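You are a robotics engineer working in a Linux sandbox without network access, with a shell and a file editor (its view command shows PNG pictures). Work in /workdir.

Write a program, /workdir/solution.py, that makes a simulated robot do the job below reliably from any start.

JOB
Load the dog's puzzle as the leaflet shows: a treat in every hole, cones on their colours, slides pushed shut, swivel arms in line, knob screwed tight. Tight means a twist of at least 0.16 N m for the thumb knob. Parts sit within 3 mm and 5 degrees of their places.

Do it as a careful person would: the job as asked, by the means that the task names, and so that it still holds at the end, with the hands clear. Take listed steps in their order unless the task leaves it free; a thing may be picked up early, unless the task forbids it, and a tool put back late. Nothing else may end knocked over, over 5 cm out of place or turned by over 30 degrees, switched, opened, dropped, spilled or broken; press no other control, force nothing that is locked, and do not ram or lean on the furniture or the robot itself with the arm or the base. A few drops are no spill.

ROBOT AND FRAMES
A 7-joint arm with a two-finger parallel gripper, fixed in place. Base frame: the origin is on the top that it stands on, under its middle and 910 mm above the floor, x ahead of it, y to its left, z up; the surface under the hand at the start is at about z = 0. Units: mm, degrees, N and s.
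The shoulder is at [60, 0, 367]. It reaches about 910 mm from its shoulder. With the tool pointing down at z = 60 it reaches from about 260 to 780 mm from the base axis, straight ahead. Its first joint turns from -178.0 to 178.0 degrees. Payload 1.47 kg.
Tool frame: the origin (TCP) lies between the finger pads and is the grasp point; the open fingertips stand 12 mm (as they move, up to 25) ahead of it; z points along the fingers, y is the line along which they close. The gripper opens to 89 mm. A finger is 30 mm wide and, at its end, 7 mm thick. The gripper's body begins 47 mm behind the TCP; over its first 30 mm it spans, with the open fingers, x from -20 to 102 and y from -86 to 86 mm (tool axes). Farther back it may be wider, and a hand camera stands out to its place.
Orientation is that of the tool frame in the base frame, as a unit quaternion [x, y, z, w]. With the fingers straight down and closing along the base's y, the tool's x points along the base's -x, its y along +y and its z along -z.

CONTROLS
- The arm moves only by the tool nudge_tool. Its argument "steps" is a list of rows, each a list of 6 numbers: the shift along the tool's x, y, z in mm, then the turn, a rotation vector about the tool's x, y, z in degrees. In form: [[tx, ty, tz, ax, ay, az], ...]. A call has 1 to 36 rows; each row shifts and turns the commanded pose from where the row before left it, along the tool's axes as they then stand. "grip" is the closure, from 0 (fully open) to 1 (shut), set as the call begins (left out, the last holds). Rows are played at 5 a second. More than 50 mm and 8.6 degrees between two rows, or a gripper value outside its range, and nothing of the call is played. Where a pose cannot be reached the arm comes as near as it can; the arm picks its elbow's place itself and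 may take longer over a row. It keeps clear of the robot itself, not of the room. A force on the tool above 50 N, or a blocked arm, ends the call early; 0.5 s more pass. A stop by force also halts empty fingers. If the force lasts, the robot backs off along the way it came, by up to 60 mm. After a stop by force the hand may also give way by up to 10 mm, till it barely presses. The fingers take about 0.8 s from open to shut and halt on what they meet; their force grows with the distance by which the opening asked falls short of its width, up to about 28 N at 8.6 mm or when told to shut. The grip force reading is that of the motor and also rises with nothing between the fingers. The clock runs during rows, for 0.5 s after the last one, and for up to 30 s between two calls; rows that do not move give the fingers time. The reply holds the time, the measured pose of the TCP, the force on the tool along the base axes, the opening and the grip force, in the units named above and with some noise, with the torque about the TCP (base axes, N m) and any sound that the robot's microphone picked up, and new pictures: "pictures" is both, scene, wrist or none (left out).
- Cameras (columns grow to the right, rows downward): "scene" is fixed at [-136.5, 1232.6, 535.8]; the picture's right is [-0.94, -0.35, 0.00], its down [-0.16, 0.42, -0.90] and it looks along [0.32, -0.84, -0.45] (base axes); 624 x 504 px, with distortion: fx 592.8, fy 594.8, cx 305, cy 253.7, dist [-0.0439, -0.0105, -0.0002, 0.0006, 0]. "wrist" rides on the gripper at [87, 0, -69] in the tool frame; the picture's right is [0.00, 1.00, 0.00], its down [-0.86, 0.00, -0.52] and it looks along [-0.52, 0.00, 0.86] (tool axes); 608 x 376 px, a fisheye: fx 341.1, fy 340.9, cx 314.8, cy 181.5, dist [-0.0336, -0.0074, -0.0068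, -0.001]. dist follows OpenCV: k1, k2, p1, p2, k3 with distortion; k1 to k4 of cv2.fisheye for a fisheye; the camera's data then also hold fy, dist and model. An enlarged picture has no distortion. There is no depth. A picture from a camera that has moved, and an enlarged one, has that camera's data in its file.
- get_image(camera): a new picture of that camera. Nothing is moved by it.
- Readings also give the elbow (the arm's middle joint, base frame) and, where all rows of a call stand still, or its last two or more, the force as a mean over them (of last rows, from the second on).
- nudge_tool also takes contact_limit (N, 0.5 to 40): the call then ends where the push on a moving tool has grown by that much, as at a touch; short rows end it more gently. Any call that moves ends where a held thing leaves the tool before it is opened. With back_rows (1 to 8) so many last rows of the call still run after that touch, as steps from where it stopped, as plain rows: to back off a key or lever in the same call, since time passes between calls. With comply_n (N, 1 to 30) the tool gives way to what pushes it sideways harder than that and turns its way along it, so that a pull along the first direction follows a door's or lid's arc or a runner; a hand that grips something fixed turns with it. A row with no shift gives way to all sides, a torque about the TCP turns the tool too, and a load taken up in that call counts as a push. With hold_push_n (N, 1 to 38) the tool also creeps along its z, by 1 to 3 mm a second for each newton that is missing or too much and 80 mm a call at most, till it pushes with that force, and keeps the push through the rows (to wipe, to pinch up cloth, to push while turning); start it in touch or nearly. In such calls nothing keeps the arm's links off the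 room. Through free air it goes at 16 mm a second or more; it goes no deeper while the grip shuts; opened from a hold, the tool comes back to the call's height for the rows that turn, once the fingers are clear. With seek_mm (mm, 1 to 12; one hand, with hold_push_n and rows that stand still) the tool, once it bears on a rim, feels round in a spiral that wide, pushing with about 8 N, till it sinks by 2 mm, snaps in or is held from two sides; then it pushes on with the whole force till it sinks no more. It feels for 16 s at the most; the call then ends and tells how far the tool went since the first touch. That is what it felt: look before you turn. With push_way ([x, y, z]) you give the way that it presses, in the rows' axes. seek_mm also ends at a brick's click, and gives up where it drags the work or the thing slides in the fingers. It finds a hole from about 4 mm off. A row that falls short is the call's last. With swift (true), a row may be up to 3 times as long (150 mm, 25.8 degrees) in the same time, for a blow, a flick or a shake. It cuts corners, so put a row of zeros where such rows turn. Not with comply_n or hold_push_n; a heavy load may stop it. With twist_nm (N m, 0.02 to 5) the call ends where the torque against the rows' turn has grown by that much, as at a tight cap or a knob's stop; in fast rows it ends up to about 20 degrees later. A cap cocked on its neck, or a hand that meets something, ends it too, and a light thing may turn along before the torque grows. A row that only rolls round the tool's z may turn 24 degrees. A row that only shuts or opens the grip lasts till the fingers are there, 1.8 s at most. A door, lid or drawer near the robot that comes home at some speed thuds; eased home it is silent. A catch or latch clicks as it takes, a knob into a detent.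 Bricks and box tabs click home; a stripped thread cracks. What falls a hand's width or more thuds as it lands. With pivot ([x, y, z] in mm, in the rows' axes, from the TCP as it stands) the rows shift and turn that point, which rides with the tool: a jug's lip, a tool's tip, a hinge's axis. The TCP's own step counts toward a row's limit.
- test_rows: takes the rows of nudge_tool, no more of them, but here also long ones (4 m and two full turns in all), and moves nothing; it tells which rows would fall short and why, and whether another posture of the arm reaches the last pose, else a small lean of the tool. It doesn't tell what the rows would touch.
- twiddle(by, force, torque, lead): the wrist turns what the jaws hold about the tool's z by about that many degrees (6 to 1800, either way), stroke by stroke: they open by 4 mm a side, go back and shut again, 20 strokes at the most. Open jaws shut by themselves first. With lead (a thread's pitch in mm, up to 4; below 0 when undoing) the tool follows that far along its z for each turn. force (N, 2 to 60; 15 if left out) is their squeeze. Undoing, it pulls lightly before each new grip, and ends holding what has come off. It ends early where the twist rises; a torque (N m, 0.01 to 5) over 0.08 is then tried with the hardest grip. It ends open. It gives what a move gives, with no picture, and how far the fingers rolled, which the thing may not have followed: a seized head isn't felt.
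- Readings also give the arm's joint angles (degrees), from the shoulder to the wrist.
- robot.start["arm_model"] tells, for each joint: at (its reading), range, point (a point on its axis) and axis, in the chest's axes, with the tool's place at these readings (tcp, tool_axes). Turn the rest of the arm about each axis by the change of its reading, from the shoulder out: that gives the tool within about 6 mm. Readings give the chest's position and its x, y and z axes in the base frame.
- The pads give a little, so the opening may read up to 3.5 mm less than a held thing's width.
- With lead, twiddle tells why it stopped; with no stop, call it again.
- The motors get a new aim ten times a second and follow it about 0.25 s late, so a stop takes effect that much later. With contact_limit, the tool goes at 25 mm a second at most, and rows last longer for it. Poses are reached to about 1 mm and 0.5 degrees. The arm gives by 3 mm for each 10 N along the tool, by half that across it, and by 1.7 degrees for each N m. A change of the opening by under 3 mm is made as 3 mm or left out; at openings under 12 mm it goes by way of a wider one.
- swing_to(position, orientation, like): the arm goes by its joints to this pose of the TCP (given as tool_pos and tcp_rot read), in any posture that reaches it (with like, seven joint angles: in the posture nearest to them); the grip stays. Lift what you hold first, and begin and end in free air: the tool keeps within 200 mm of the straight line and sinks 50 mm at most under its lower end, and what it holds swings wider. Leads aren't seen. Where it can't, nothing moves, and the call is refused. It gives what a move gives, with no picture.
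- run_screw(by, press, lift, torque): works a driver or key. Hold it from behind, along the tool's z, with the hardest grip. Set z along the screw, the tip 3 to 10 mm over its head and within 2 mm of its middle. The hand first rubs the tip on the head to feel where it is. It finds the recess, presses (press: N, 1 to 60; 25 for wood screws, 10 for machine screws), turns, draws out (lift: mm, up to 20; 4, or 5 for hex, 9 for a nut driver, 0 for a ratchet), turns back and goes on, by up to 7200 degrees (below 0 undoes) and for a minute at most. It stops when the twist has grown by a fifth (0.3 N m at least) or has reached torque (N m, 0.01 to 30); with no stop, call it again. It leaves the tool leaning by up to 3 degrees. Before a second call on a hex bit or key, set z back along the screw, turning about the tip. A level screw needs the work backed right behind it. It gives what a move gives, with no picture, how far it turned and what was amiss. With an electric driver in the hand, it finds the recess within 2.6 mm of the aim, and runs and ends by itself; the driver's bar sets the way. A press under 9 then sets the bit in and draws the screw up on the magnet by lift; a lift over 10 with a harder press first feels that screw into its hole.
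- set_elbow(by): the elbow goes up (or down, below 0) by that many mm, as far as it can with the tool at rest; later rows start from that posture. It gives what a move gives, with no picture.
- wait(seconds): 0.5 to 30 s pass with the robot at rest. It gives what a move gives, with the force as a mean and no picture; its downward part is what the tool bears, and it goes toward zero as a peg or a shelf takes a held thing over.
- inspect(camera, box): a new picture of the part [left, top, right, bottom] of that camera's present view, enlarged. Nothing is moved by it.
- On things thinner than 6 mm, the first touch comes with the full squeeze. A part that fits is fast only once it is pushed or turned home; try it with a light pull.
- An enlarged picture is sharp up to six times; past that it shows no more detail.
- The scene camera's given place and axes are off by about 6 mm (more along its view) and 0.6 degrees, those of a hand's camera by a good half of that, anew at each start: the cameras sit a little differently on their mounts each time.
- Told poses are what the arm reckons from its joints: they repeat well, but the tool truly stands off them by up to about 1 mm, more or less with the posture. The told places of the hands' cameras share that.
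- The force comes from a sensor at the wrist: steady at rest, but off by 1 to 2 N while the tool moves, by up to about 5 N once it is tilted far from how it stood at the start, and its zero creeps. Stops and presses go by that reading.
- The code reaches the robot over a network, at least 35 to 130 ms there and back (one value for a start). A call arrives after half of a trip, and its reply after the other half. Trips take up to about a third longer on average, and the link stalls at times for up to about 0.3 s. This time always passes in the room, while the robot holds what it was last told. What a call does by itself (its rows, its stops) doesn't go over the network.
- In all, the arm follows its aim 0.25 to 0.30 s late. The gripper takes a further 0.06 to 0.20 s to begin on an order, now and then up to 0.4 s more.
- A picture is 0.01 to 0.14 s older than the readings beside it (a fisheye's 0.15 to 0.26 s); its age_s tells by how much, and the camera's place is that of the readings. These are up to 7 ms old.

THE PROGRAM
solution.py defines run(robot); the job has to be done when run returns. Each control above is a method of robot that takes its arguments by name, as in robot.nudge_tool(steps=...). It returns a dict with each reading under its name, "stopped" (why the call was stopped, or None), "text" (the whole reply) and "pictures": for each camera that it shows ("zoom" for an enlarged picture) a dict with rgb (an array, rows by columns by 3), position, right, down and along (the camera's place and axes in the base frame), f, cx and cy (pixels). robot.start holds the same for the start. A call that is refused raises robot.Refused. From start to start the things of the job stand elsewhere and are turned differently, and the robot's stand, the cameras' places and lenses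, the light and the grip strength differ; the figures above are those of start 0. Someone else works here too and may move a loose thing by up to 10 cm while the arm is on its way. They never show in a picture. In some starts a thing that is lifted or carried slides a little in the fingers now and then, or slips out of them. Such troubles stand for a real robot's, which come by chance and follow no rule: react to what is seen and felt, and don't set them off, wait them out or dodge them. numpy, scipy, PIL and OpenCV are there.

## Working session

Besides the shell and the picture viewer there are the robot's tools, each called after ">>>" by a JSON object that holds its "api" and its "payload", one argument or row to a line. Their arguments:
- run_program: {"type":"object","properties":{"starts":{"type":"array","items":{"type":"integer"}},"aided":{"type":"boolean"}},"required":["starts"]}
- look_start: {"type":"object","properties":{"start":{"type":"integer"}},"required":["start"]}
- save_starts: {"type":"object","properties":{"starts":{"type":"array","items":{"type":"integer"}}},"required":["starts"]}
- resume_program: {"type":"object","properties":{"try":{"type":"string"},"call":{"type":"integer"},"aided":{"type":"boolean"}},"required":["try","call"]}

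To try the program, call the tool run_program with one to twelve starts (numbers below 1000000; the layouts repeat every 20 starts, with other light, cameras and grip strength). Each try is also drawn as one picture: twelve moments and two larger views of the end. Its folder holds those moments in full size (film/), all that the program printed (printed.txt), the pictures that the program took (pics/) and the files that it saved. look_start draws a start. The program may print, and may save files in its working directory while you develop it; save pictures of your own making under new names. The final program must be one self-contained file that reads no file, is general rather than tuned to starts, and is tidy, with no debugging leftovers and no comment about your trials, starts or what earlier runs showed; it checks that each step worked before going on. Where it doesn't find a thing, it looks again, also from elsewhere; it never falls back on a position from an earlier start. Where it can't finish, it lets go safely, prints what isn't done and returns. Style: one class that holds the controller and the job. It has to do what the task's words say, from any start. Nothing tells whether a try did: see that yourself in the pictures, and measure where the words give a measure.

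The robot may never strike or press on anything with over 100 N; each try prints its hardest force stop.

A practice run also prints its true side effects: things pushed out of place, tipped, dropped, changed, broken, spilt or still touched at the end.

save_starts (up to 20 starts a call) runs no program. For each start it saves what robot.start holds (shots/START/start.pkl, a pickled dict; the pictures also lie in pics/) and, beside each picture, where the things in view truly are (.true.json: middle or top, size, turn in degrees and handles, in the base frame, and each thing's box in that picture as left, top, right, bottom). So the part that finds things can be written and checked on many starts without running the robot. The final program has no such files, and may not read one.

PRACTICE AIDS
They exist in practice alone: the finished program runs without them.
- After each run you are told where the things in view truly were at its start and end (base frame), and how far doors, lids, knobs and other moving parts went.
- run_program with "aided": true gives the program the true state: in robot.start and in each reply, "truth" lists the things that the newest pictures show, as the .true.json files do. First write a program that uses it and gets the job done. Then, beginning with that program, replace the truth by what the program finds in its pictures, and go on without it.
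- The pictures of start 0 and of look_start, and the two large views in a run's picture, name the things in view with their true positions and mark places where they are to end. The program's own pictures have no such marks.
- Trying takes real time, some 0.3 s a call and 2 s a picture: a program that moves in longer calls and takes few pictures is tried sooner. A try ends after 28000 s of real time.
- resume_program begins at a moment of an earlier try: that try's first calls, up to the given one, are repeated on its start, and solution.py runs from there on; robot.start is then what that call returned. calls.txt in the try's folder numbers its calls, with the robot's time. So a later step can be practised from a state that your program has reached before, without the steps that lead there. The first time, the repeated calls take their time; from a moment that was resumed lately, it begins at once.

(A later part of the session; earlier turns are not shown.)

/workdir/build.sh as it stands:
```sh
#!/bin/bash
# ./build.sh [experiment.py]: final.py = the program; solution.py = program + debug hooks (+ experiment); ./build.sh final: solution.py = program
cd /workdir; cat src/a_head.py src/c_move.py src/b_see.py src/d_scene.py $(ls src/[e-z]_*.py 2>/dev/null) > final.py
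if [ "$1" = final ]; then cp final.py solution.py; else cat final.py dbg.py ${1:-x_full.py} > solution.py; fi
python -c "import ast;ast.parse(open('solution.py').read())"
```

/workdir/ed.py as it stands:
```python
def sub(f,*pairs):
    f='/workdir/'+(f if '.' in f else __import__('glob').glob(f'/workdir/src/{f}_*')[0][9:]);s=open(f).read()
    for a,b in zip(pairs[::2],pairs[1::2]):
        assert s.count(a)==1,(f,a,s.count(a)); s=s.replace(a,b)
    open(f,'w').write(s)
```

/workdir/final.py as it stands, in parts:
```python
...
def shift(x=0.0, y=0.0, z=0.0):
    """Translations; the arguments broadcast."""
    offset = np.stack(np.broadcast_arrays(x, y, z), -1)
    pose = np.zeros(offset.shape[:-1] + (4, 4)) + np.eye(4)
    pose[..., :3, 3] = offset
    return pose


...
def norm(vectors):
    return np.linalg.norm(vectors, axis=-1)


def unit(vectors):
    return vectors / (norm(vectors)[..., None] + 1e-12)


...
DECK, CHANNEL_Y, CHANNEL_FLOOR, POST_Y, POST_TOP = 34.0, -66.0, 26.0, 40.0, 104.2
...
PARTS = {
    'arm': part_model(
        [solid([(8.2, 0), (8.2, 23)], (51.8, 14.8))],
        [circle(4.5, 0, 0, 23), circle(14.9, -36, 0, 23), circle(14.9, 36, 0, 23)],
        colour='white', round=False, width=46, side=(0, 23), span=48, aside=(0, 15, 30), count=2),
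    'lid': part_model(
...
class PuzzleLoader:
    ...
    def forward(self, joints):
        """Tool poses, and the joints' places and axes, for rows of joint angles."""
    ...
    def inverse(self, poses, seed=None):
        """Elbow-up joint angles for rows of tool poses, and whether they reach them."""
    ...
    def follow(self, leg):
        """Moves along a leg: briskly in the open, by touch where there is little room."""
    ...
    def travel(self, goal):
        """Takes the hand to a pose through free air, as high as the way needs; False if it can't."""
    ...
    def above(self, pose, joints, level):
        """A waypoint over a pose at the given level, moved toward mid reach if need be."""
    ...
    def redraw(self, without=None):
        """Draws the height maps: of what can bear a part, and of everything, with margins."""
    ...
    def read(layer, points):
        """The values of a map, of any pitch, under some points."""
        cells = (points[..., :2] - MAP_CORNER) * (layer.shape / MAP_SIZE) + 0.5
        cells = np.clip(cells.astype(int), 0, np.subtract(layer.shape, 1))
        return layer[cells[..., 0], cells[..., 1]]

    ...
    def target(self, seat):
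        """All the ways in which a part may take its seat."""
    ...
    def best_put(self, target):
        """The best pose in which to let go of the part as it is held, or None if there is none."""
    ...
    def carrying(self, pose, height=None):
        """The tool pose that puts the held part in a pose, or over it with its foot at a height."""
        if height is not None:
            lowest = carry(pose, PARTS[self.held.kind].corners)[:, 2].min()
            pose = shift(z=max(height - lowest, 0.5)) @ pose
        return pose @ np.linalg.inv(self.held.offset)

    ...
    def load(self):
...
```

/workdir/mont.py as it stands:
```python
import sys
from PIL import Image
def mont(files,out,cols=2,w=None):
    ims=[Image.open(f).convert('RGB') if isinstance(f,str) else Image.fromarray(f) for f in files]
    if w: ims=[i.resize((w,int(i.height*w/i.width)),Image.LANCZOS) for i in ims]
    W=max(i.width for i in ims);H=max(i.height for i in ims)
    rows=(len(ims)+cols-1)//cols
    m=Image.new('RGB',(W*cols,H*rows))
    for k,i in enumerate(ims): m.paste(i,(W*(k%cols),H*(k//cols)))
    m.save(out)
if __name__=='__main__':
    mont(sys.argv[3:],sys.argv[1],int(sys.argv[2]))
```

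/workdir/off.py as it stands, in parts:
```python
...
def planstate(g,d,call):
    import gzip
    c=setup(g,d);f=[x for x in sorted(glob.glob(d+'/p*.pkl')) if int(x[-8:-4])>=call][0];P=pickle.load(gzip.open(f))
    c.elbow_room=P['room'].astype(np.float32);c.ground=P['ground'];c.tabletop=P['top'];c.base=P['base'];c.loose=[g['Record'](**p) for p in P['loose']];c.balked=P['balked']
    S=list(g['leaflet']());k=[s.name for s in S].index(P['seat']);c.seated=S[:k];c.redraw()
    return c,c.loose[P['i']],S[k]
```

View /workdir/pics/a.png

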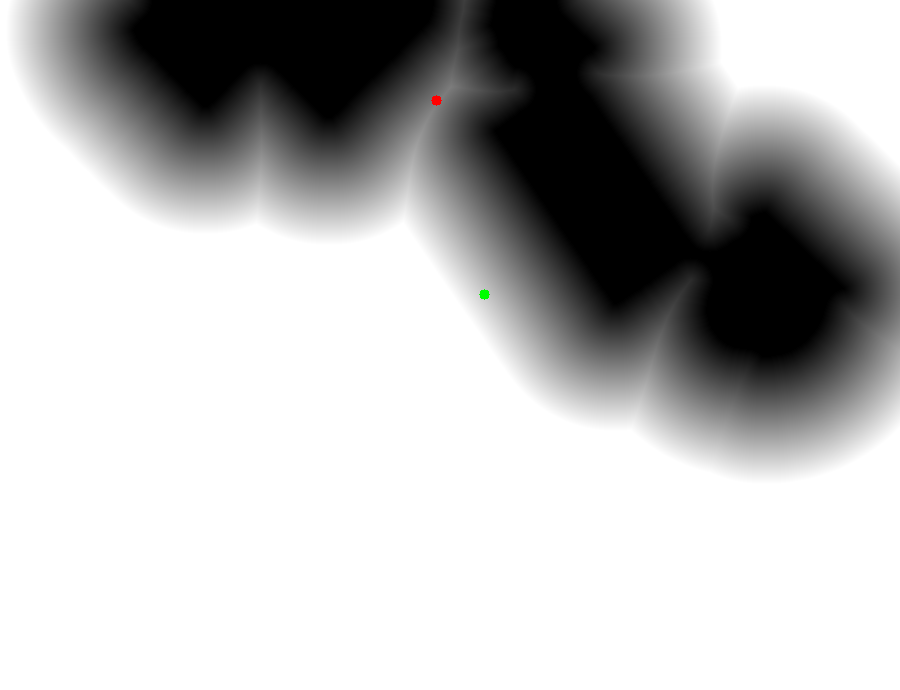

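```bash
cd /workdir; ls runs/040_start68 | grep -v "^[vp][0-9]"; cat src/d_scene.py
```

```text
calls.txt
film
film.png
log.txt
pics
printed.txt
solution.py

    # ---------------------------------------------------------------- finding things

    def sweep(self, stations):
        """Wide pictures from high above, at stations of (bearing, radius, tool pitch)."""
        views = []
        for bearing, radius, pitch in stations:
            pose = (shift(*self.shoulder[:2], 420) @ turn(Z, bearing) @ shift(x=radius)
                    @ turn(Y, -pitch) @ FLIP)
            if self.travel(pose):
                views.append(self.photo())
        return views

    def survey(self, offset=0):
        """Pictures of all the counter within reach: a near round, and a far one where it goes on."""
        bearings = np.arange(offset - 130, 111, 40)
        if abs(self.state['joint angles'][0] - 110) < abs(self.state['joint angles'][0] + 130):
            bearings = bearings[::-1]
        views = self.sweep((bearing, 440, 12) for bearing in bearings)
        (surface,), _ = self.from_above(views, self.surface, 0, 4)
        arc = turn(Z, np.arange(-20, 21))[:, :3, 0] * 590
        far = [bearing for bearing in np.minimum(bearings[::-1] + 20, 105) if self.read(
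            surface, carry(shift(*self.shoulder) @ turn(Z, bearing), arc)).mean() > 0.15]
        return views + self.sweep((bearing, 540, 40) for bearing in far)

    def surface(self, view):
        self.colours(view)
        return [view.surface], view.usable

    def calibrate(self, views):
        """Finds the base, then the camera's true mount from several looks at it."""
        self.base = self.spot_base(views)
        if self.base is None:
            return False
        deck = np.array([(x, y, DECK) for x in range(-60, 61, 6) for y in range(-25, 96, 6)])
        colour = self.sample(views, carry(self.base, deck))
        self.balance = np.clip(BASE_TINT * colour[1] / colour, 0.7, 1.4).astype(np.float32)
        self.chart(views)
        radial = self.base[:3, 3] - self.shoulder
        spot = (shift(*self.shoulder[:2]) @ turn(Z, heading(radial))
                @ shift(x=max(norm(radial[:2]) + 30, 290)))
        middle = self.base[:3, 3] + DECK * Z
        poses = [spot @ shift(z=200) @ turn(Z, yaw) @ FLIP for yaw in (-135, -45, 45, 135)]
        yaws, pitches = np.array([(110, 25), (40, -15), (-70, 25), (-110, 25), (0, -15), (70, 25)]).T
        slanted = self.facing(middle, heading(radial) + yaws, pitches, 330)
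        joints, reached = self.inverse(slanted)
        poses += list(slanted[reached & (self.hazard(slanted, joints)[0] < 15)][:3])
        looks = [self.photo() for pose in poses if self.travel(pose)]
        rough = self.spot_base(looks)
        if len(looks) < 4 or rough is None:
            return False
        self.base, score = self.fit(BASE, rough, looks, (12, 12, 8, 8, 5, 5, 3, 2, 1.5, 1, 1),
                                    slack=(30, 30, 0.5, 0.05, 0.05, 10), calibrate=True)
        views += looks
        return score > 0.55

    def facing(self, point, yaw, pitch, distance):
        """Tool poses from which the camera sees a point just above its picture's middle."""
        sight = (self.lens.mount @ turn(X, 7))[:3, 2]
        target = self.lens.mount[:3, 3] + distance * sight
        return shift(*point) @ turn(Z, yaw) @ turn(Y, -pitch) @ FLIP @ shift(*-target)

    def chart(self, views):
        """Maps the counter and its mats anew from survey pictures."""
        for view in views:
            view.masks = None
        (surface,), _ = self.from_above(views, self.surface, 0, 4)
        (mats,), _ = self.from_above(
            views, lambda view: ([self.colours(view)['mat']], view.usable), MAT_HEIGHT)
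        self.ground[:] = 0
        for outline in self.patches(mats > 0.5, 2, 10000):
            cv2.fillConvexPoly(self.ground, outline, MAT_HEIGHT)
        self.tabletop = np.zeros(MAP_SIZE, np.uint8)
        for outline in self.patches(surface > 0.6, 4, 50000, merge=True):
            cv2.fillConvexPoly(self.tabletop, outline, 1)
        self.in_view, self.in_the_open = np.zeros((2,) + mats.shape, bool)
        self.carve(views)

    def patches(self, mask, pitch, least, merge=False):
        """Rectangles, in map cells, round a mask's patches of at least that area."""
        mask = cv2.morphologyEx(mask.astype(np.uint8), cv2.MORPH_OPEN, self.disc(4))
        outlines = [outline * pitch for outline
                    in cv2.findContours(mask, cv2.RETR_EXTERNAL, cv2.CHAIN_APPROX_SIMPLE)[0]
                    if cv2.contourArea(outline) * pitch ** 2 > least]
        if merge and outlines:
            outlines = [np.vstack(outlines)]
        return [cv2.boxPoints(cv2.minAreaRect(outline)).round().astype(np.int32)
                for outline in outlines]

    def carve(self, views):
        """Bulky things stand where none of the pictures so far has shown the counter."""
        for view in views:
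            (clear,), weight = self.from_above([view], self.surface, 5)
            self.in_view |= weight > 0.03
            self.in_the_open |= (weight > 0.03) & (clear > 0.5)
        hidden = self.in_view & ~self.in_the_open & (self.tabletop[::2, ::2] > 0)
        known = [(self.base, BASE), (np.eye(4), PLATE)]
        known += [(part.pose, PARTS[part.kind]) for part in self.loose if part.merit > CREDIBLE]
        for pose, model in known:
            hidden &= ~self.footprint(model, pose, hidden.shape, MAP_CORNER, 2, 10)
        hidden = cv2.morphologyEx(hidden.astype(np.uint8), cv2.MORPH_CLOSE, self.disc(3))
        core = ndimage.distance_transform_edt(hidden) > 23
        bulky = hidden * (ndimage.distance_transform_edt(~core) < 40) * core.any()
        bulky = ndimage.binary_fill_holes(cv2.morphologyEx(bulky, cv2.MORPH_CLOSE, self.disc(22)))
        room = ndimage.distance_transform_edt(~bulky) - ndimage.distance_transform_edt(bulky)
        room = 2 * room if bulky.any() else room + 500
        self.elbow_room = room.astype(np.float32)
        self.redraw()

    def take_stock(self, views):
        """Brings the list of loose parts up to date wherever these wide pictures show the counter."""
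        for view in views:
            self.colours(view)
        vacant = (self.tabletop[::2, ::2] > 0) & (norm(self.grid(2) - self.shoulder) < REACH)
        area = vacant.shape, MAP_CORNER, 2
        stock = [part for part in self.loose if part.merit > CREDIBLE and self.lies_there(part, views)]
        doubted = [part for part in self.loose if not any(part is other for other in stock)]
        for part in stock:
            vacant &= ~self.footprint(PARTS[part.kind], part.pose, *area, 3)
        for kind, model in PARTS.items():
            if model.count == sum(seat.kind == kind for seat in self.seated):
                continue
            radii = norm(model.corners[:, :2])
            brim = model.corners[radii > radii.max() - 0.1, 2].max()
            maps, weight = self.from_above(
                views, lambda view: (self.loose_layers(view, model.colour), view.usable),
                cv2.blur(self.support, (5, 5)) + brim)
            known = [part for part in doubted if part.kind == kind]
            tint = maps[0] * vacant * (self.elbow_room > (-25 if model.round else -60))
            for rough, match in islice(self.matches(tint, maps[1:], model, 2, 0.45), model.count + 4):
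                part = min(known, key=lambda old: self.apart(old, rough), default=None)
                if part is not None and self.apart(part, rough) < 8 + model.width / 4:
                    known = [old for old in known if old is not part]
                else:
                    part = self.recognise(kind, rough, match, views)
                if part is not None:
                    stock.append(part)
            stock += [part for part in known
                      if weight[self.footprint(model, part.pose, *area, 8)].min() < 0.1]
            for view in views:
                view.blurs.clear()
            for part in stock:
                if part.kind == kind and part.merit > 1.1:
                    vacant &= ~self.footprint(model, part.pose, *area, 3)
        self.loose = stock
        self.carve(views)

    def loose_layers(self, view, colour):
        """The pixels of a colour, less those of the puzzle as it stands, and the picture's tones."""
        fixed = [(self.base @ seat.pose, body) for seat in self.seated
                 for body in PARTS[seat.kind].solids if PARTS[seat.kind].colour == colour]
        if colour == 'brown':
            fixed += [(self.base, body) for body in BASE.solids[2:]]
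        return [view.masks[colour] * ~self.silhouette(view, fixed, 3),
                *np.moveaxis(np.sqrt(view.rgb + np.float32(2)), 2, 0)]

    def nearest(self, views, point):
        """The closest of the wide pictures that show a point."""
        return sorted((view for view in views if self.usable(view, point[None])[0]),
                      key=lambda view: norm(self.eye(view)[:3, 3] - point))[:4]

    def lies_there(self, part, views):
        """Whether wide pictures show a part's edges in its known place, or can't tell."""
        point, cover = self.middle(part), self.neighbours(part)
        views = [view for view in self.nearest(views, point)
                 if norm(self.eye(view)[:3, 3] - point) < 600
                 and not self.hidden(point[None], self.eye(view)[:3, 3], cover)[0]]
        return not views or self.fit(PARTS[part.kind], part.pose, views, (4, 3, 2, 1.5),
                                     slack=(4, 4, 1, 2, 2, 4), cover=cover)[1] > FAIR_FIT

    @staticmethod
    def middle(part):
        return carry(part.pose, PARTS[part.kind].middle[None])[0]

    def apart(self, part, pose):
        return norm((self.middle(part) - pose[:3, 3])[:2])

    def supersede(self, part):
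        """Strikes off the sightings that a close look has shown to be of this part."""
        self.loose = [other for other in self.loose
                      if other is part or self.apart(other, shift(*self.middle(part))) > 20
                      or (other.kind != part.kind and other.merit > CREDIBLE)]

    def resting(self, model, point, yaw, lean):
        """The pose of a part that lies with its middle over a point."""
        return shift(*point[:2], self.read(self.support, point)) @ turn(Z, yaw) @ leant(model, lean)

    def recognise(self, kind, rough, match, views):
        """A new loose part, if the edges in the pictures bear out a patch of its colour."""
        model, point = PARTS[kind], rough[:3, 3]
        pose, score = self.fit(model, self.resting(model, point, heading(rough[:, 0]), 0),
                               self.nearest(views, point), (7, 5, 3, 2, 1.5), slack=(9, 9, 3, 4, 4, 15))
        merit = match + score - 0.2 * (self.read(self.support, point) > MAT_HEIGHT)
        if merit < 1.6:                     # the leaflet shows likenesses of the parts
            merit += min(self.read(self.elbow_room, point) + 8, 0) / 50
        return Record(kind=kind, pose=pose, merit=merit, misses=0) if merit > 0.95 else None

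    def neighbours(self, part):
        """The bodies that may hide some of a loose part."""
        floor = self.read(self.support, self.middle(part))
        sink = shift(z=floor - DECK if MAT_HEIGHT < floor < DECK else 0)    # the slab has no hollows
        return [(sink @ pose if body is SLAB else pose, body) for pose, body in self.bodies(part)
                if norm(pose[:3, 3] - part.pose[:3, 3]) < 230]

    @staticmethod
    def settled(model, pose):
        """A measured pose made level if it nearly is; a round part gets a level y axis."""
        if tilt(pose) < (6 if model.round else 2):
            attitude = turn(Z, heading(pose[:, 0]))
        elif model.round:
            attitude = turn(Z, heading(pose[:, 2])) @ turn(Y, tilt(pose))
        else:
            return pose
        return shift(*carry(pose, model.middle[None])[0]) @ attitude @ shift(*-model.middle)

    def measure(self, part, views):
        """Fits a part in close pictures, trying the ways in which it can lie; returns the score."""
        model, point = PARTS[part.kind], self.middle(part)
        cover, yaw = self.neighbours(part), heading(part.pose[:, 0])
        rounds = [[part.pose] + [self.resting(model, point, yaw + quarter, 0)
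                                 for quarter in ((0, 90) if part.kind == 'slide' else (0,))],
                  [self.resting(model, point + 8 * side, yaw, 0)
                   for side in turn(Z, yaw + np.arange(0, 360, 60))[:, :3, 0]],
                  [self.resting(model, point, yaw, lean) for lean in model.rests[1:]
                   for yaw in range(0, 360, 30)]]
        best = 0.0
        for starts in rounds:
            for start in starts:
                pose, score = self.fit(model, start, views, (6, 4, 3, 2, 1.2, 0.8, 0.6),
                                       slack=(9, 9, 9, 20, 20, 20), cover=cover)
                if score > best:
                    best, part.pose = score, self.settled(model, pose)
            if best > GOOD_FIT:
                break
        return best

    def viewpoints(self, part, earlier):
        """Tool poses with a clear sight of a part, from a new side if there are earlier views."""
        point = self.middle(part)
        self.redraw(part)
        yaws, pitches = np.meshgrid(np.arange(0, 360, 20), (-10, 5, 20, 35, 50))
        poses = np.vstack([self.facing(point, yaws.ravel(), pitches.ravel(), distance)
                           for distance in (240, 310)])
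        joints, reached = self.inverse(poses)
        eyes = (poses @ self.lens.mount)[:, :3, 3]
        sight = point + np.linspace(0.1, 1, 25)[:, None] * (eyes - point)[:, None]
        cost = (abs(joints - self.state['joint angles']).max(1) / 30 + norm(eyes - point) / 40
                + self.crowding(sight[:, 3:], 10)
                + 10 * ((self.depth(6, sight) > 0) | (self.clearance(sight, PLATE) < 6)))
        for view in earlier:
            cosine = unit(eyes - point) @ unit(self.eye(view)[:3, 3] - point)
            cost += np.maximum(40 - np.degrees(np.arccos(np.clip(cosine, -1, 1))), 0)
        self.redraw()
        hazard, tight = self.hazard(poses, joints)
        order = np.argsort(cost + hazard + 2 * tight)
        return poses[order[(reached & (hazard < 15))[order]][:5]]

    def study(self, part):
        """Looks at a loose part from two sides, following it if it has been moved.

        Returns the part as it lies now, with its close pictures, or None.
        """
        views = []
        for _ in range(4):
            if not any(self.travel(pose) for pose in self.viewpoints(part, views)):
                break
            self.take_stock([self.photo()])
            if not any(other is part for other in self.loose):
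                near = [other for other in self.loose
                        if other.kind == part.kind and self.apart(other, part.pose) < 130]
                if near:
                    part, views = min(near, key=lambda other: self.apart(other, part.pose)), []
                elif len(views) > 1:
                    return None
                else:                       # it may be half hidden: the close pictures will tell
                    part.merit = 1.0
                    self.loose.append(part)
            views.append(self.close_up(carry(part.pose, PARTS[part.kind].corners), 14))
            if len(views) > 1 and self.measure(part, views[-2:]) > FAIR_FIT:
                part.merit = 2.0
                self.supersede(part)
                return part
        part.merit = min(part.merit, 1.5) - 0.6
        return None
```

```bash
cd /workdir; cat > t51.py <<'E'
from off import *
import sys
from multiprocessing import Pool
G={}; exec(open('final.py').read(),G); globals().update({k:v for k,v in G.items() if k not in('Record',)})
def one(f):
    d,call=f[:-10],int(f[-8:-4])
    try:
        c,part,seat=planstate(G,d,call)
        plan=c.plan(part,seat,0)
        if plan is None or not plan.direct: return None
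        pose=part.pose@plan.spin@plan.hold
        c.loose=[p for p in c.loose if p is not part]
        c.held=G['Record'](kind=part.kind,offset=np.linalg.inv(plan.hold)); c.redraw()
        c.aim=shift(z=45)@pose
        j=c.inverse(c.aim[None])[0][0]
        c.state=dict(c.state); c.state['joint angles']=j; c.state['gripper_width']=PARTS[part.kind].width
        entry=c.best_put(c.target(seat)); low=c.carrying(entry,seat.rim+18)
        goal=([p for p,_ in c.above(low,c.inverse(low[None])[0][0],low[2,3]+POST_TOP-seat.rim)]+[low])[0]
        return dict(d=d,call=call,held=vars(c.held),aim=c.aim,j=j,goal=goal,w=PARTS[part.kind].width)
    except Exception as e: return None
fs=[f for f in sorted(glob.glob('runs/0[34][067]_start*/p*.pkl'))]
print(len(fs))
with Pool(4) as p: R=[r for r in p.map(one,fs[::2]) if r]
pickle.dump(R,open('routes.pkl','wb')); print(len(R))
E
nproc; time python t51.py
```

```text
2
378
176
real	2m18.514s
user	4m22.919s
sys	0m5.276s
```

```bash
cd /workdir; cat > t52.py <<'E'
from off import *
import sys
G={}; exec(open('final.py').read(),G); globals().update({k:v for k,v in G.items() if k not in('Record',)})
R=pickle.load(open('routes.pkl','rb')); out=[]
for r in R:
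    c,part,seat=planstate(G,r['d'],r['call'])
    c.loose=[p for p in c.loose if p is not part]; c.held=G['Record'](**r['held']); c.redraw()
    c.aim=r['aim']; c.state=dict(c.state); c.state['joint angles']=r['j']; c.state['gripper_width']=r['w']
    legs=[]; c.follow=lambda leg: legs.append(leg) or True
    t=time.process_time(); c.travel(r['goal']); t=time.process_time()-t
    if not legs: continue
    P=np.vstack([l.poses for l in legs]); z=(P@c.held.offset)[:,2,3]
    length=norm(np.diff(np.r_[r['aim'][None],P][:,:3,3],axis=0)).sum()
    out.append((z.max(),z.mean(),length,sum(l.cost for l in legs),t))
    if z.max()>240: print(r['d'],r['call'],part.kind,np.round(out[-1],1))
out=np.array(out); print(len(out),'mean',out.mean(0),'q',np.quantile(out[:,0],[.1,.25,.5,.75,.9,.97]))
E
time python t52.py
```

```text
runs/036_start40 414 blue [402.7 307.3 986.2  15.    0.2]
runs/036_start40 858 lid [282.7 235.7 614.6  16.4   0.1]
runs/036_start42 72 treat [240.8 196.4 652.   22.5   0.1]
runs/036_start42 332 slide [ 341.3  262.6 1055.6   21.4    0.1]
runs/036_start42 747 treat [ 397.7  309.1 1040.    24.     0.2]
runs/036_start46 319 slide [317.7 253.6 937.9   7.5   0.1]
runs/036_start46 396 slide [ 381.4  292.7 1061.6   27.1    0.2]
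runs/036_start46 499 green [ 433.9  322.7 1192.7    7.5    0.2]
runs/036_start47 594 green [264.6 211.9 677.4  33.2   0.1]
runs/036_start47 872 arm [ 397.6  296.7 1064.9    7.9    0.1]
runs/036_start47 985 treat [ 440.5  325.1 1133.1   18.7    0.2]
runs/036_start56 279 treat [ 364.   280.6 1037.5    9.     0.1]
runs/036_start56 841 treat [ 417.   313.8 1152.5   24.8    0.2]
runs/036_start58 499 green [ 356.3  281.1 1107.    27.8    0.2]
runs/036_start58 844 treat [282.2 240.  817.1 434.    0.2]
runs/037_start45 272 treat [ 432.7  346.8 1272.8   66.2    0.3]
runs/037_start45 630 treat [321.  254.9 769.8  55.5   0.2]
runs/037_start49 275 treat [ 367.1  279.4 1243.3    8.2    0.1]
runs/037_start49 647 blue [ 425.7  336.9 1128.5  179.3    0.2]
runs/037_start49 902 treat [ 330.8  258.1 1097.6   10.3    0.1]
runs/037_start51 700 treat [ 308.5  262.6 1040.3   76.     0.3]
runs/037_start57 450 blue [ 402.5  301.7 1171.    29.2    0.2]
runs/037_start57 788 treat [375.  288.4 910.2  62.1   0.3]
runs/040_start50 454 blue [ 434.9  355.4 1119.2   18.2    0.3]
runs/040_start54 908 treat [ 394.3  297.7 1063.4   11.7    0.2]
runs/040_start55 270 treat [372.  283.  999.1  30.5   0.2]
runs/040_start55 476 blue [ 440.5  363.  1302.7    9.     0.2]
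runs/040_start68 432 slide [ 400.3  325.9 1008.2    0.     0.2]
runs/040_start68 555 blue [ 407.8  308.9 1283.1   31.3    0.2]
176 mean [169.19 140.18 495.09  17.51   0.05] q [122.21 122.22 125.3  157.24 365.55 423.51]
real	0m22.680s
user	0m21.604s
sys	0m0.472s
```

```bash
cd /workdir; cp -r src src_041pre; python - <<'E'
from ed import sub
sub('c', '''            if climb * extra >= best:
                break
            stops = [] if level is None else [*self.above(self.aim, start, level),
                                              *self.above(goal, end, level)]
            stops = [(self.aim, start), *stops, (goal, end)]
            legs = [leg for pair in zip(stops, stops[1:]) for leg in self.legs(*pair)]
            cost = climb * extra + sum(leg.cost for leg in legs)
            if cost < best:
                best, route = cost, legs
        return all(self.follow(leg) for leg in route)
''', '''            out, home = [(self.aim, start)], [(goal, end)]
            if level is not None:
                out += self.above(self.aim, start, level)
                home[:0] = self.above(goal, end, level)
            for aside in (0, 70, -70, 140, -140, 210, -210) if self.held else (0,):
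                cost = climb * extra + abs(aside) / 12
                if cost < best:
                    stops = out + self.beside(out[-1], home[0], aside) + home
                    legs = [leg for pair in zip(stops, stops[1:]) for leg in self.legs(*pair)]
                    cost += sum(leg.cost for leg in legs)
                    if cost < best:
                        best, route = cost, legs
        return all(self.follow(leg) for leg in route)

    def beside(self, start, end, aside):
        """A waypoint so far to the left of the middle between two stops, if it can be reached."""
        if not aside:
            return []
        joints = (start[1] + end[1]) / 2
        pose = self.forward(joints[None])[0]
        pose[0, :3, 3] = (start[0] + end[0])[:3, 3] / 2
        pose = shift(*aside * unit(np.cross(Z, (end[0] - start[0])[:3, 3]))) @ pose
        postures, reached = self.inverse(pose, joints)
        return [(pose[0], postures[0])] * int(reached[0])
''')
E
./build.sh; time python t52.py
```

```text
176 mean [128.6  108.65 432.44  10.71   0.22] q [122.21 122.21 123.28 128.32 140.08 163.34]
real	0m52.177s
user	0m51.880s
sys	0m0.480s
```

```bash
cd /workdir; cat src/b_see.py; awk 'length>100 {print FILENAME":"FNR": "length}' src/*.py | wc -l
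```

```text
    # ---------------------------------------------------------------- pictures

    def eye(self, view):
        """The camera's pose for a picture, with the calibration applied."""
        return view.tool @ self.hand_eye @ view.mount

    def project(self, view, points):
        eye = self.eye(view)
        local = (points - eye[:3, 3]) @ eye[:3, :3]
        if view.fisheye is None:
            scale = 1 / np.maximum(local[..., 2], 1e-3)
        else:
            off_axis = np.hypot(local[..., 0], local[..., 1]) + 1e-9
            angle = np.arctan2(off_axis, local[..., 2])
            scale = angle * np.polyval(view.fisheye, np.minimum(angle, 1.15) ** 2) / off_axis
        return (view.centre + view.focal * scale[..., None] * local[..., :2]).astype(np.float32)

    def record(self, picture):
        """Keeps a picture together with the state of the hand that took it."""
        camera = shift(*picture['position'])
        camera[:3, :3] = np.c_[picture['right'], picture['down'], picture['along']]
        camera[:3, :3] = Rotation.from_matrix(camera[:3, :3]).as_matrix()
        fisheye = picture.get('model') == 'fisheye'
        tool = self.tool()
        hand = [(tool, body) for body in self.fingers(self.state['gripper_width']) + PALM[:1]]
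        if self.held:
            hand += [(tool @ self.held.offset, body) for body in PARTS[self.held.kind].solids]
        return Record(rgb=picture['rgb'], tool=tool, mount=np.linalg.inv(tool) @ camera,
                      hand=hand, blurs={}, masks=None,
                      centre=np.array([picture['cx'], picture['cy']]),
                      focal=np.array([picture['f'], picture.get('fy', picture['f'])]),
                      fisheye=np.r_[picture['dist'][3::-1], 1] if fisheye else None)

    def settle(self):
        """Lets the arm come to rest; a picture is older than the readings beside it."""
        if self.state is not self.at_rest:
            self.state = self.at_rest = self.robot.wait(seconds=0.6)

    def photo(self):
        self.settle()
        return self.record(self.robot.get_image(camera='wrist')['pictures']['wrist'])

    def close_up(self, points, margin):
        """An enlarged picture of the given points, or the whole view if they are outside it."""
        self.settle()
        self.lens.tool = self.tool()
        pixels = self.project(self.lens, points)
        pad = margin * self.lens.focal[0] / norm(points.mean(0) - self.eye(self.lens)[:3, 3])
        middle = (pixels.min(0) + pixels.max(0)) / 2
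        half = max(np.ptp(pixels, axis=0).max() / 2 + pad, 45)
        low = np.maximum(middle - half, 0)
        high = np.minimum(middle + half, self.lens.rgb.shape[1::-1])
        if min(high - low) < 40:
            return self.photo()
        box = [int(edge) for edge in (*low, *high)]
        return self.record(self.robot.inspect(camera='wrist', box=box)['pictures']['zoom'])

    def silhouette(self, view, bodies, grow=0):
        """The pixels that placed convex bodies cover."""
        mask = np.zeros(view.rgb.shape[:2], np.uint8)
        eye = self.eye(view)
        for pose, body in bodies:
            points = carry(pose, body.edges[:, :3])
            points = points[unit(points - eye[:3, 3]) @ eye[:3, 2] > 0.2]
            if len(points) > 2:
                hull = cv2.convexHull(self.project(view, points).round().astype(np.int32))
                cv2.fillConvexPoly(mask, hull, 1)
        return cv2.dilate(mask, self.disc(grow)) > 0

    @staticmethod
    def disc(radius):
        return cv2.getStructuringElement(cv2.MORPH_ELLIPSE, (2 * radius + 1, 2 * radius + 1))

    def colours(self, view):
        """How much each pixel of a wide picture looks like each material, from 0 to 1.

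        Red minus blue in linear light is the main cue, since glare leaves it unchanged.
        """
        if view.masks is None:
            light = (cv2.GaussianBlur(view.rgb.astype(np.float32), (0, 0), 0.8) / 255) ** 2.2
            red, green, blue = np.moveaxis(light * self.balance + 2e-4, 2, 0)
            hue = (green - blue) / np.maximum(red - blue, 1e-4)
            reddish = (hue > 0) & (hue < 0.42) & (red > 1.35 * green)
            plain = reddish & (red < 0.2) & (red > 0.008)
            if plain.mean() > 0.08:
                self.counter_warmth = np.median((red - blue)[plain])
            warmth, bright = (red - blue) / self.counter_warmth, green / self.counter_warmth
            grey = (red < 1.3 * green) & (green < 1.3 * red) & (green < 1.7 * blue)
            view.masks = {
                'red': (red > 6.5 * green) & (hue < 0.08) & (warmth > 1.5),
                'yellow': (green > 6 * blue) & (hue > 0.4) & (red > green) & (warmth > 3),
                'green': (green > 2.1 * red) & (green > 1.5 * blue),
                'blue': (blue > 2.2 * green) & (green > 1.8 * red),
                'brown': (reddish & (hue > 0.08)) * np.float16(np.clip((warmth - 1.2) / 1.3, 0, 1)),
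                'white': grey & (bright > 4.5),
                'black': (abs(warmth) < 0.4) & (bright < 1.1) & (red < 1.6 * green),
                'wood': (hue > 0.38) & (hue < 0.72) & (red > 2.1 * blue) & (warmth > 3),
                'mat': (green > 1.15 * red) & (abs(blue / green - 1.4) < 0.55) & (warmth < -0.1),
                'counter': reddish & (warmth < 2.5),
            }
            surface = (view.masks['counter'] | view.masks['mat']).astype(np.uint8)
            labels, _ = ndimage.label(cv2.morphologyEx(surface, cv2.MORPH_CLOSE, self.disc(1)))
            area = np.bincount(labels.ravel())[labels]
            view.surface = view.masks['counter'] & (area > 8000) | view.masks['mat'] & (area > 100)
            stand = self.silhouette(view, [(np.eye(4), body) for body in STAND + [PLATE]], 1)
            view.usable = ~self.silhouette(view, view.hand, 8) & ~stand & (view.rgb.max(2) > 0)
        return view.masks

    # ---------------------------------------------------------------- fitting models

    @staticmethod
    def hidden(points, eye, bodies):
        """Which points lie behind one of the placed convex bodies."""
        behind = np.zeros(len(points), bool)
        for pose, body in bodies:
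            normals = body.normals @ pose[:3, :3].T
            depth = body.offsets - 0.3 - (points - pose[:3, 3]) @ normals.T
            rate = (eye - points) @ normals.T + 1e-9
            enter = np.where(rate < 0, depth / rate, 0).max(1)
            behind |= np.maximum(enter, 0) < np.where(rate > 0, depth / rate, 1).min(1)
        return behind

    def outline(self, model, pose, view, cover):
        """The model's edge points that a picture shows, as rows in the model's frame."""
        eye = self.eye(view)[:3, 3]
        edges = model.edges
        toward = unit(carry(np.linalg.inv(pose), eye[None]) - edges[:, :3])
        left, right = (toward * edges[:, 6:9]).sum(1), (toward * edges[:, 9:12]).sum(1)
        # A crease beside a face that is seen edge-on can't be told from the outline behind it.
        edges = edges[(left * right < 0) | ((np.minimum(left, right) > GRAZING) & (edges[:, 13] > 0))]
        points = carry(pose, edges[:, :3])
        pixels = self.project(view, points)
        inside = ((pixels > 4) & (pixels < np.array(view.rgb.shape[1::-1]) - 5)).all(1)
        own = [(pose, body) for body in model.solids] if len(model.solids) > 1 else []
        robot = view.hand + [(np.eye(4), PLATE)]
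        return edges[inside][~self.hidden(points[inside], eye, own + robot + list(cover))]

    def likeness(self, kind, pose, view, cover):
        """1 if a picture shows a part's colour inside its outline, 0 if not; less than 1 if dark."""
        model = PARTS[kind]
        points = self.outline(model, pose, view, cover)[:, :3]
        points = carry(pose, points - (points - model.middle) * [0.25, 0.25, 0.05])
        points = points[~self.hidden(points, self.eye(view)[:3, 3], view.hand + cover)]
        if len(points) < 4:
            return 1.0
        seen = cv2.remap(self.blurred(view, 3)[0], self.project(view, points)[None], None,
                         cv2.INTER_LINEAR)[0]
        colour = (np.median(seen, 0) / 255) ** 2.2 * self.balance
        return (colour @ TINTS[kind] > 0) * (0.85 if colour.max() < 0.025 else 1.0)

    @staticmethod
    def blurred(view, level):
        """A picture blurred by some half octaves, and the size of the steps that its grain makes."""
        if level not in view.blurs:
            width = 0.7 * 2 ** (level / 2)
            image = cv2.GaussianBlur(view.rgb + np.float32(2), (0, 0), width)
            span = max(round(2 * width), 1)
            root = np.sqrt(image[::span, ::span])
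            view.blurs[level] = image, np.quantile(norm(np.diff(root, axis=0)), 0.3)
        return view.blurs[level]

    def find_edges(self, view, pose, edges, reach):
        """Seeks a colour step across each edge point, within reach mm."""
        points = carry(pose, edges[:, :3])
        sight = points - self.eye(view)[:3, 3]
        run = edges[:, 12:13] * edges[:, 3:6] @ pose[:3, :3].T
        across = np.cross(unit(sight), run)
        length = norm(across)
        across = unit(across)
        pixel = norm(sight).mean() / view.focal[0]
        stride = max(reach / 7, 0.4 * pixel, 0.08)
        blur = max(0, int(round(2 * np.log2(stride / pixel))) + 1)
        image, grain = self.blurred(view, blur)
        ticks = np.arange(-9, 10) * stride
        probes = points[:, None] + ticks[:, None] * across[:, None]
        profile = np.mean([cv2.remap(image, self.project(view, probes + side * run[:, None]), None,
                                     cv2.INTER_LINEAR, borderMode=cv2.BORDER_REPLICATE)
                           for side in (-0.33, 0, 0.33)], 0)
        profile /= 2 * np.sqrt(profile.mean(1, keepdims=True))     # so that dark edges count too
        change = norm(profile[:, 2:] - profile[:, :-2])
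        summit = (change[:, 1:-1] >= change[:, :-2]) & (change[:, 1:-1] > change[:, 2:])
        merit = summit * np.sqrt(change[:, 1:-1]) * np.exp(-(np.arange(-7, 8) / 6.5) ** 2)
        row, best = np.arange(len(points)), merit.argmax(1)
        before, peak, after = change[row, best], change[row, best + 1], change[row, best + 2]
        fraction = 0.5 * (before - after) / np.minimum(before - 2 * peak + after, -1e-6)
        offset = ticks[best + 2] + stride * np.clip(fraction, -0.5, 0.5)
        trust = summit[row, best] * np.clip((peak - 0.04 - 2 * grain) / (0.1 + 2 * grain), 0, 1)
        return Record(points=points, sight=sight, across=across, offset=offset, trust=trust,
                      length=length, stride=stride, pixel=pixel)

    def fit(self, model, pose, views, reaches=(5, 3, 2, 1.2, 0.8), slack=(9,) * 6, cover=(),
            axes=np.eye(3), calibrate=False):
        """Moves a model until its edges lie on those in the pictures.

        slack is how far the pose may stray, in shifts along and turns about the given axes.
        Each of several pictures may drift a little, as the arm's told poses do.
        Returns the pose and the share of the model's visible edges that were found.
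        """
        start, drifts = pose, np.zeros((len(views), 3))
        basis = np.kron(np.eye(2), axes)
        stiffness = np.diag(np.r_[np.zeros(6), ([1 / 64] * 3 + [1] * 3) if calibrate else [1e9] * 6,
                                  np.full(drifts.size, 2 if len(views) > 1 else 1e9)])
        stiffness[:6, :6] = basis @ np.diag(1 / np.square(slack)) @ basis.T
        for reach in (*reaches, None):
            hits, slopes = [], []
            for index, (view, drift) in enumerate(zip(views, drifts)):
                placed = shift(*drift) @ pose
                edges = self.outline(model, placed, view, cover)
                if len(edges) > 5:
                    hit = self.find_edges(view, placed, edges, reach or 1.5)
                    lever = np.radians(np.cross(hit.points - pose[:3, 3], hit.across))
                    swivel = np.radians(np.cross(hit.points - view.tool[:3, 3], hit.across))
                    hits.append(hit)
                    slopes.append(np.c_[hit.across, lever, -hit.across @ view.tool[:3, :3],
                                        -swivel @ view.tool[:3, :3],
                                        np.kron(np.eye(len(views))[index], hit.across)])
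            if not hits:
                return pose, 0.0
            offset, trust, length, stride, pixel = (
                np.concatenate([getattr(hit, name) + 0 * hit.offset for hit in hits])
                for name in ('offset', 'trust', 'length', 'stride', 'pixel'))
            if reach is None:
                found = (length * trust)[abs(offset) < 0.35 + 0.45 * pixel].sum()
                return pose, found / max(length.sum(), LEAST_OUTLINE * len(hits))
            slopes = np.vstack(slopes)
            strayed = np.r_[gap(start, pose), gap(np.eye(4), self.hand_eye) * calibrate, drifts.ravel()]
            change = np.zeros(len(strayed))
            for loose in (6, 3, 2, 1.5):
                miss = (offset - slopes @ change) / (loose * stride)
                weight = trust * length / 4 / (1 + miss ** 2) ** 2 / (0.04 + 4 * stride ** 2)
                change = np.linalg.solve((slopes.T * weight) @ slopes + stiffness,
                                         (slopes.T * weight) @ offset - stiffness @ strayed)
            pose, drifts = moved(pose, change[:6]), drifts + change[12:].reshape(-1, 3)
            if calibrate:
                self.hand_eye = step(change[6:12]) @ self.hand_eye

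    # ---------------------------------------------------------------- maps from above

    @staticmethod
    def grid(pitch, z=0.0):
        """The points of a map of the workspace, rows along x and columns along y."""
        x, y = (corner + np.arange(0, size, pitch) for corner, size in zip(MAP_CORNER, MAP_SIZE))
        return np.stack(np.broadcast_arrays(*map(np.float32, (x[:, None], y, z))), -1)

    def from_above(self, views, layers, z, pitch=2):
        """Blends picture masks at some height over the map, trusting steep views most.

        layers(view) gives the masks and the pixels that count. Returns the maps and their weight.
        """
        points, sums = self.grid(pitch, z), {}
        for view in views:
            masks, valid = layers(view)
            masks = [(mask * valid).astype(np.float32) for mask in (True, *masks)]
            eye = self.eye(view)[:3, 3]
            span = (eye[:2, None] + np.array([-1.2, 1.2]) * eye[2] - MAP_CORNER[:, None]) / pitch
            window = tuple(slice(max(int(low), 0), max(int(high), 1)) for low, high in span)
            pixels = self.project(view, points[window])
            steepness = unit(eye - points[window])[..., 2] ** 8
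            for index, mask in enumerate(masks):
                total = sums.setdefault(index, np.zeros(points.shape[:2], np.float32))
                total[window] += steepness * cv2.remap(mask, pixels, None, cv2.INTER_LINEAR)
        weight, *totals = sums.values()
        return np.array(totals) / (weight + 0.004), weight

    def footprint(self, model, pose, size, corner, pitch, grow=0):
        """The cells of a map that lie under a placed model, widened by grow mm."""
        cells = (carry(pose, model.corners)[:, :2] - corner) / pitch
        mask = np.zeros(size, np.uint8)
        cv2.fillConvexPoly(mask, cv2.convexHull((8 * cells[:, ::-1]).astype(np.int32)), 1, shift=3)
        return cv2.dilate(mask, self.disc(int(round(grow / pitch)))) > 0

    @staticmethod
    def contours(channels, faint):
        """A map's edges as unit vectors of twice their angle, shorter for steps under faint."""
        along, across = (np.gradient(channels, axis=axis) for axis in (1, 2))
        vectors = np.array([along ** 2 - across ** 2, 2 * along * across]).sum(1)
        return vectors / ((along ** 2 + across ** 2).sum(0) + faint ** 2)

    def matches(self, tint, picture, model, pitch, least):
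        """Yields the level poses where maps show the model's colour and outline, best first."""
        half = int((norm(model.corners[:, :2]).max() + 12) / pitch)
        patch = (2 * half + 1,) * 2, -half * pitch, pitch
        rows, columns = np.nonzero(tint > 0.3)
        if len(rows) == 0:
            return
        window = np.s_[max(rows.min() - half, 0):rows.max() + half,
                       max(columns.min() - half, 0):columns.max() + half]
        contours = self.contours(picture[:, window[0], window[1]], 0.3)

        def overlap(layer, kernel):
            return cv2.filter2D(layer, -1, kernel, borderType=cv2.BORDER_CONSTANT)

        best, best_yaw = np.zeros((2,) + tint.shape, np.float32)
        for yaw in [0] if model.round else np.arange(0, 180, 360 / half / 2):
            inner, near, far = (self.footprint(model, turn(Z, yaw), *patch, grow)
                                for grow in (0, 3, 10))
            inside, around = (overlap(tint[window], cells / cells.sum())
                              for cells in (inner, far & ~near))
            rim = self.contours(cv2.GaussianBlur(inner * 1.0, (0, 0), 0.6)[None], 0.4)
            outlined = sum(map(overlap, contours, rim / np.hypot(*rim).sum()))
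            response = (inside - 0.9 * around) / 2 + outlined * np.clip(3 * inside, 0, 1)
            best_yaw[window][response > best[window]] = yaw
            best[window] = np.maximum(best[window], response)
        while best.max() > least:
            cell = np.unravel_index(best.argmax(), best.shape)
            pose = shift(*MAP_CORNER + pitch * np.array(cell)) @ turn(Z, best_yaw[cell])
            yield pose, best[cell]
            best[self.footprint(model, pose, best.shape, MAP_CORNER, pitch, 8)] = 0

    def usable(self, view, points):
        """Which points lie in a wide picture, and not behind the robot."""
        pixels = self.project(view, points)[None]
        return cv2.remap(view.usable.astype(np.uint8), pixels, None, cv2.INTER_NEAREST)[0] > 0

    def sample(self, views, points):
        """The median colour, in linear light, that pictures show at some points."""
        colours = []
        for view in views:
            seen = cv2.remap(view.rgb, self.project(view, points)[None], None, cv2.INTER_LINEAR)
            colours.append(seen[0, self.usable(view, points)])
        return (np.median(np.vstack(colours + [np.full((1, 3), 128)]), 0) / 255) ** 2.2

    def spot_base(self, views):
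        """The rough pose of the base in wide pictures, or None."""
        (wood,), _ = self.from_above(
            views, lambda view: ([self.colours(view)['wood']], view.usable), DECK, 4)
        wood = cv2.morphologyEx(wood, cv2.MORPH_CLOSE, self.disc(9))
        for pose, _ in self.matches(wood, 3 * wood[None], BASE, 4, 0.4):
            def redness(side):
                rings = [circle(25, side * 110, y, DECK)[:, :3] for y in (-70, -5, 5, 70)]
                red, green, _ = self.sample(views, carry(pose, np.vstack(rings)))
                return red / green
            return pose @ turn(Z, 0 if redness(-1) > redness(1) else 180)
        return None
32
```

```bash
cd /workdir; awk 'length>100 {print FILENAME":"FNR":"$0}' src/*.py | sed 's/^src\///; s/_[a-z]*\.py//'
```

```text
a:200:        colour='brown', width=22, squeeze=2.5, side=(2, 14), rests=(0, 38, 90), rights=28, count=10),
b:131:        edges = edges[(left * right < 0) | ((np.minimum(left, right) > GRAZING) & (edges[:, 13] > 0))]
b:140:        """1 if a picture shows a part's colour inside its outline, 0 if not; less than 1 if dark."""
b:154:        """A picture blurred by some half octaves, and the size of the steps that its grain makes."""
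b:227:            strayed = np.r_[gap(start, pose), gap(np.eye(4), self.hand_eye) * calibrate, drifts.ravel()]
c:77:            slope = np.dstack([np.radians(np.cross(axes, now[:, None, :3, 3] - places)), 3.5 * axes])
c:79:            pull = np.linalg.solve(slope.swapaxes(1, 2) @ slope + 0.02 * np.eye(6), error[..., None])
c:160:        """Takes the hand to a pose through free air, as high as the way needs; False if it can't."""
c:166:        for extra, level in enumerate([None, *np.minimum(top + np.arange(0, 360, 40), max(top, 440))]):
c:285:            ticks = [np.linspace(a, b, int(np.ceil((b - a) / spacing)) + 1) for a, b in zip(low, high)]
c:346:        low = (self.depth(45, points) > -12) | (points[..., 2].min(-1) < PARTS_HEIGHT) | (plate < 30)
d:15:        """Pictures of all the counter within reach: a near round, and a far one where it goes on."""
d:44:        yaws, pitches = np.array([(110, 25), (40, -15), (-70, 25), (-110, 25), (0, -15), (70, 25)]).T
d:111:        """Brings the list of loose parts up to date wherever these wide pictures show the counter."""
d:116:        stock = [part for part in self.loose if part.merit > CREDIBLE and self.lies_there(part, views)]
d:130:            for rough, match in islice(self.matches(tint, maps[1:], model, 2, 0.45), model.count + 4):
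d:149:        """The pixels of a colour, less those of the puzzle as it stands, and the picture's tones."""
d:192:                               self.nearest(views, point), (7, 5, 3, 2, 1.5), slack=(9, 9, 3, 4, 4, 15))
d:201:        sink = shift(z=floor - DECK if MAT_HEIGHT < floor < DECK else 0)    # the slab has no hollows
e:7:        aside, height = np.reshape(np.meshgrid(model.aside, np.arange(2, model.side[1] + 7, 2)), (2, -1))
e:61:        plate = np.maximum(self.clearance(hand), np.minimum(self.clearance(hand, PLATE), drawn_back))
e:136:                poses = np.array([self.resting(model, spot, yaw, lean) for yaw in range(0, 360, 30)])
e:220:        """Of some tool poses in a thing's frame, the best for shifting it from one pose to another."""
f:6:        return self.state['grasp_force'] > 1.3 and -4 < self.state['gripper_width'] - model.width < 2.5
f:93:        part = Record(kind=seat.kind, pose=self.base @ seat.pose, merit=2.0, misses=0, misfit=np.inf)
f:186:        self.rise(max(self.depth(6, carry(self.aim @ self.held.offset, model.edges[:, :3])) + 10, 35))
f:208:            stops[:0] = [pose for pose, _ in self.above(low, joints, low[2, 3] + POST_TOP - seat.rim)]
f:251:        """Pushes a slide from where it was set down along its channel, till it is seen at the end."""
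f:315:            way = -np.sign(axis[2] if abs(axis[2]) > 0.3 else -axis @ inward) * unit(axis * [1, 1, 0])
f:320:        """Draws the base out a little, while its post is bare, if open seats lie by the stand's plate."""
f:328:            cost = (norm(offsets) + 5 * np.maximum(35 - room, 0) + abs(offsets @ self.base[:3, 0]) / 2
f:418:        """Takes a part to its seat, or nearer to that; whether it is now there or has gone astray."""
```

```bash
cd /workdir; cat ed.py; python -m pyflakes final.py 2>&1 | head; python - <<'E'
import re,ast
s=open('/workdir/final.py').read(); t=ast.parse(s)
names=[n.name for n in ast.walk(t) if isinstance(n,ast.FunctionDef)]
names+=[x.id for n in t.body if isinstance(n,ast.Assign) for tg in n.targets for x in ast.walk(tg) if isinstance(x,ast.Name)]
print([n for n in names if len(re.findall(r'\b'+n+r'\b',s))<2])
attrs=set(re.findall(r'self\.(\w+)',s)); print([a for a in attrs if len(re.findall(r'\.'+a+r'\b',s))<2 and a not in names])
E
```

```text
def sub(f,*pairs):
    f='/workdir/'+(f if '.' in f else __import__('glob').glob(f'/workdir/src/{f}_*')[0][9:]);s=open(f).read()
    for a,b in zip(pairs[::2],pairs[1::2]):
        assert s.count(a)==1,(f,a,s.count(a)); s=s.replace(a,b)
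    open(f,'w').write(s)
python3.13: No module named pyflakes
['__init__']
[]
```

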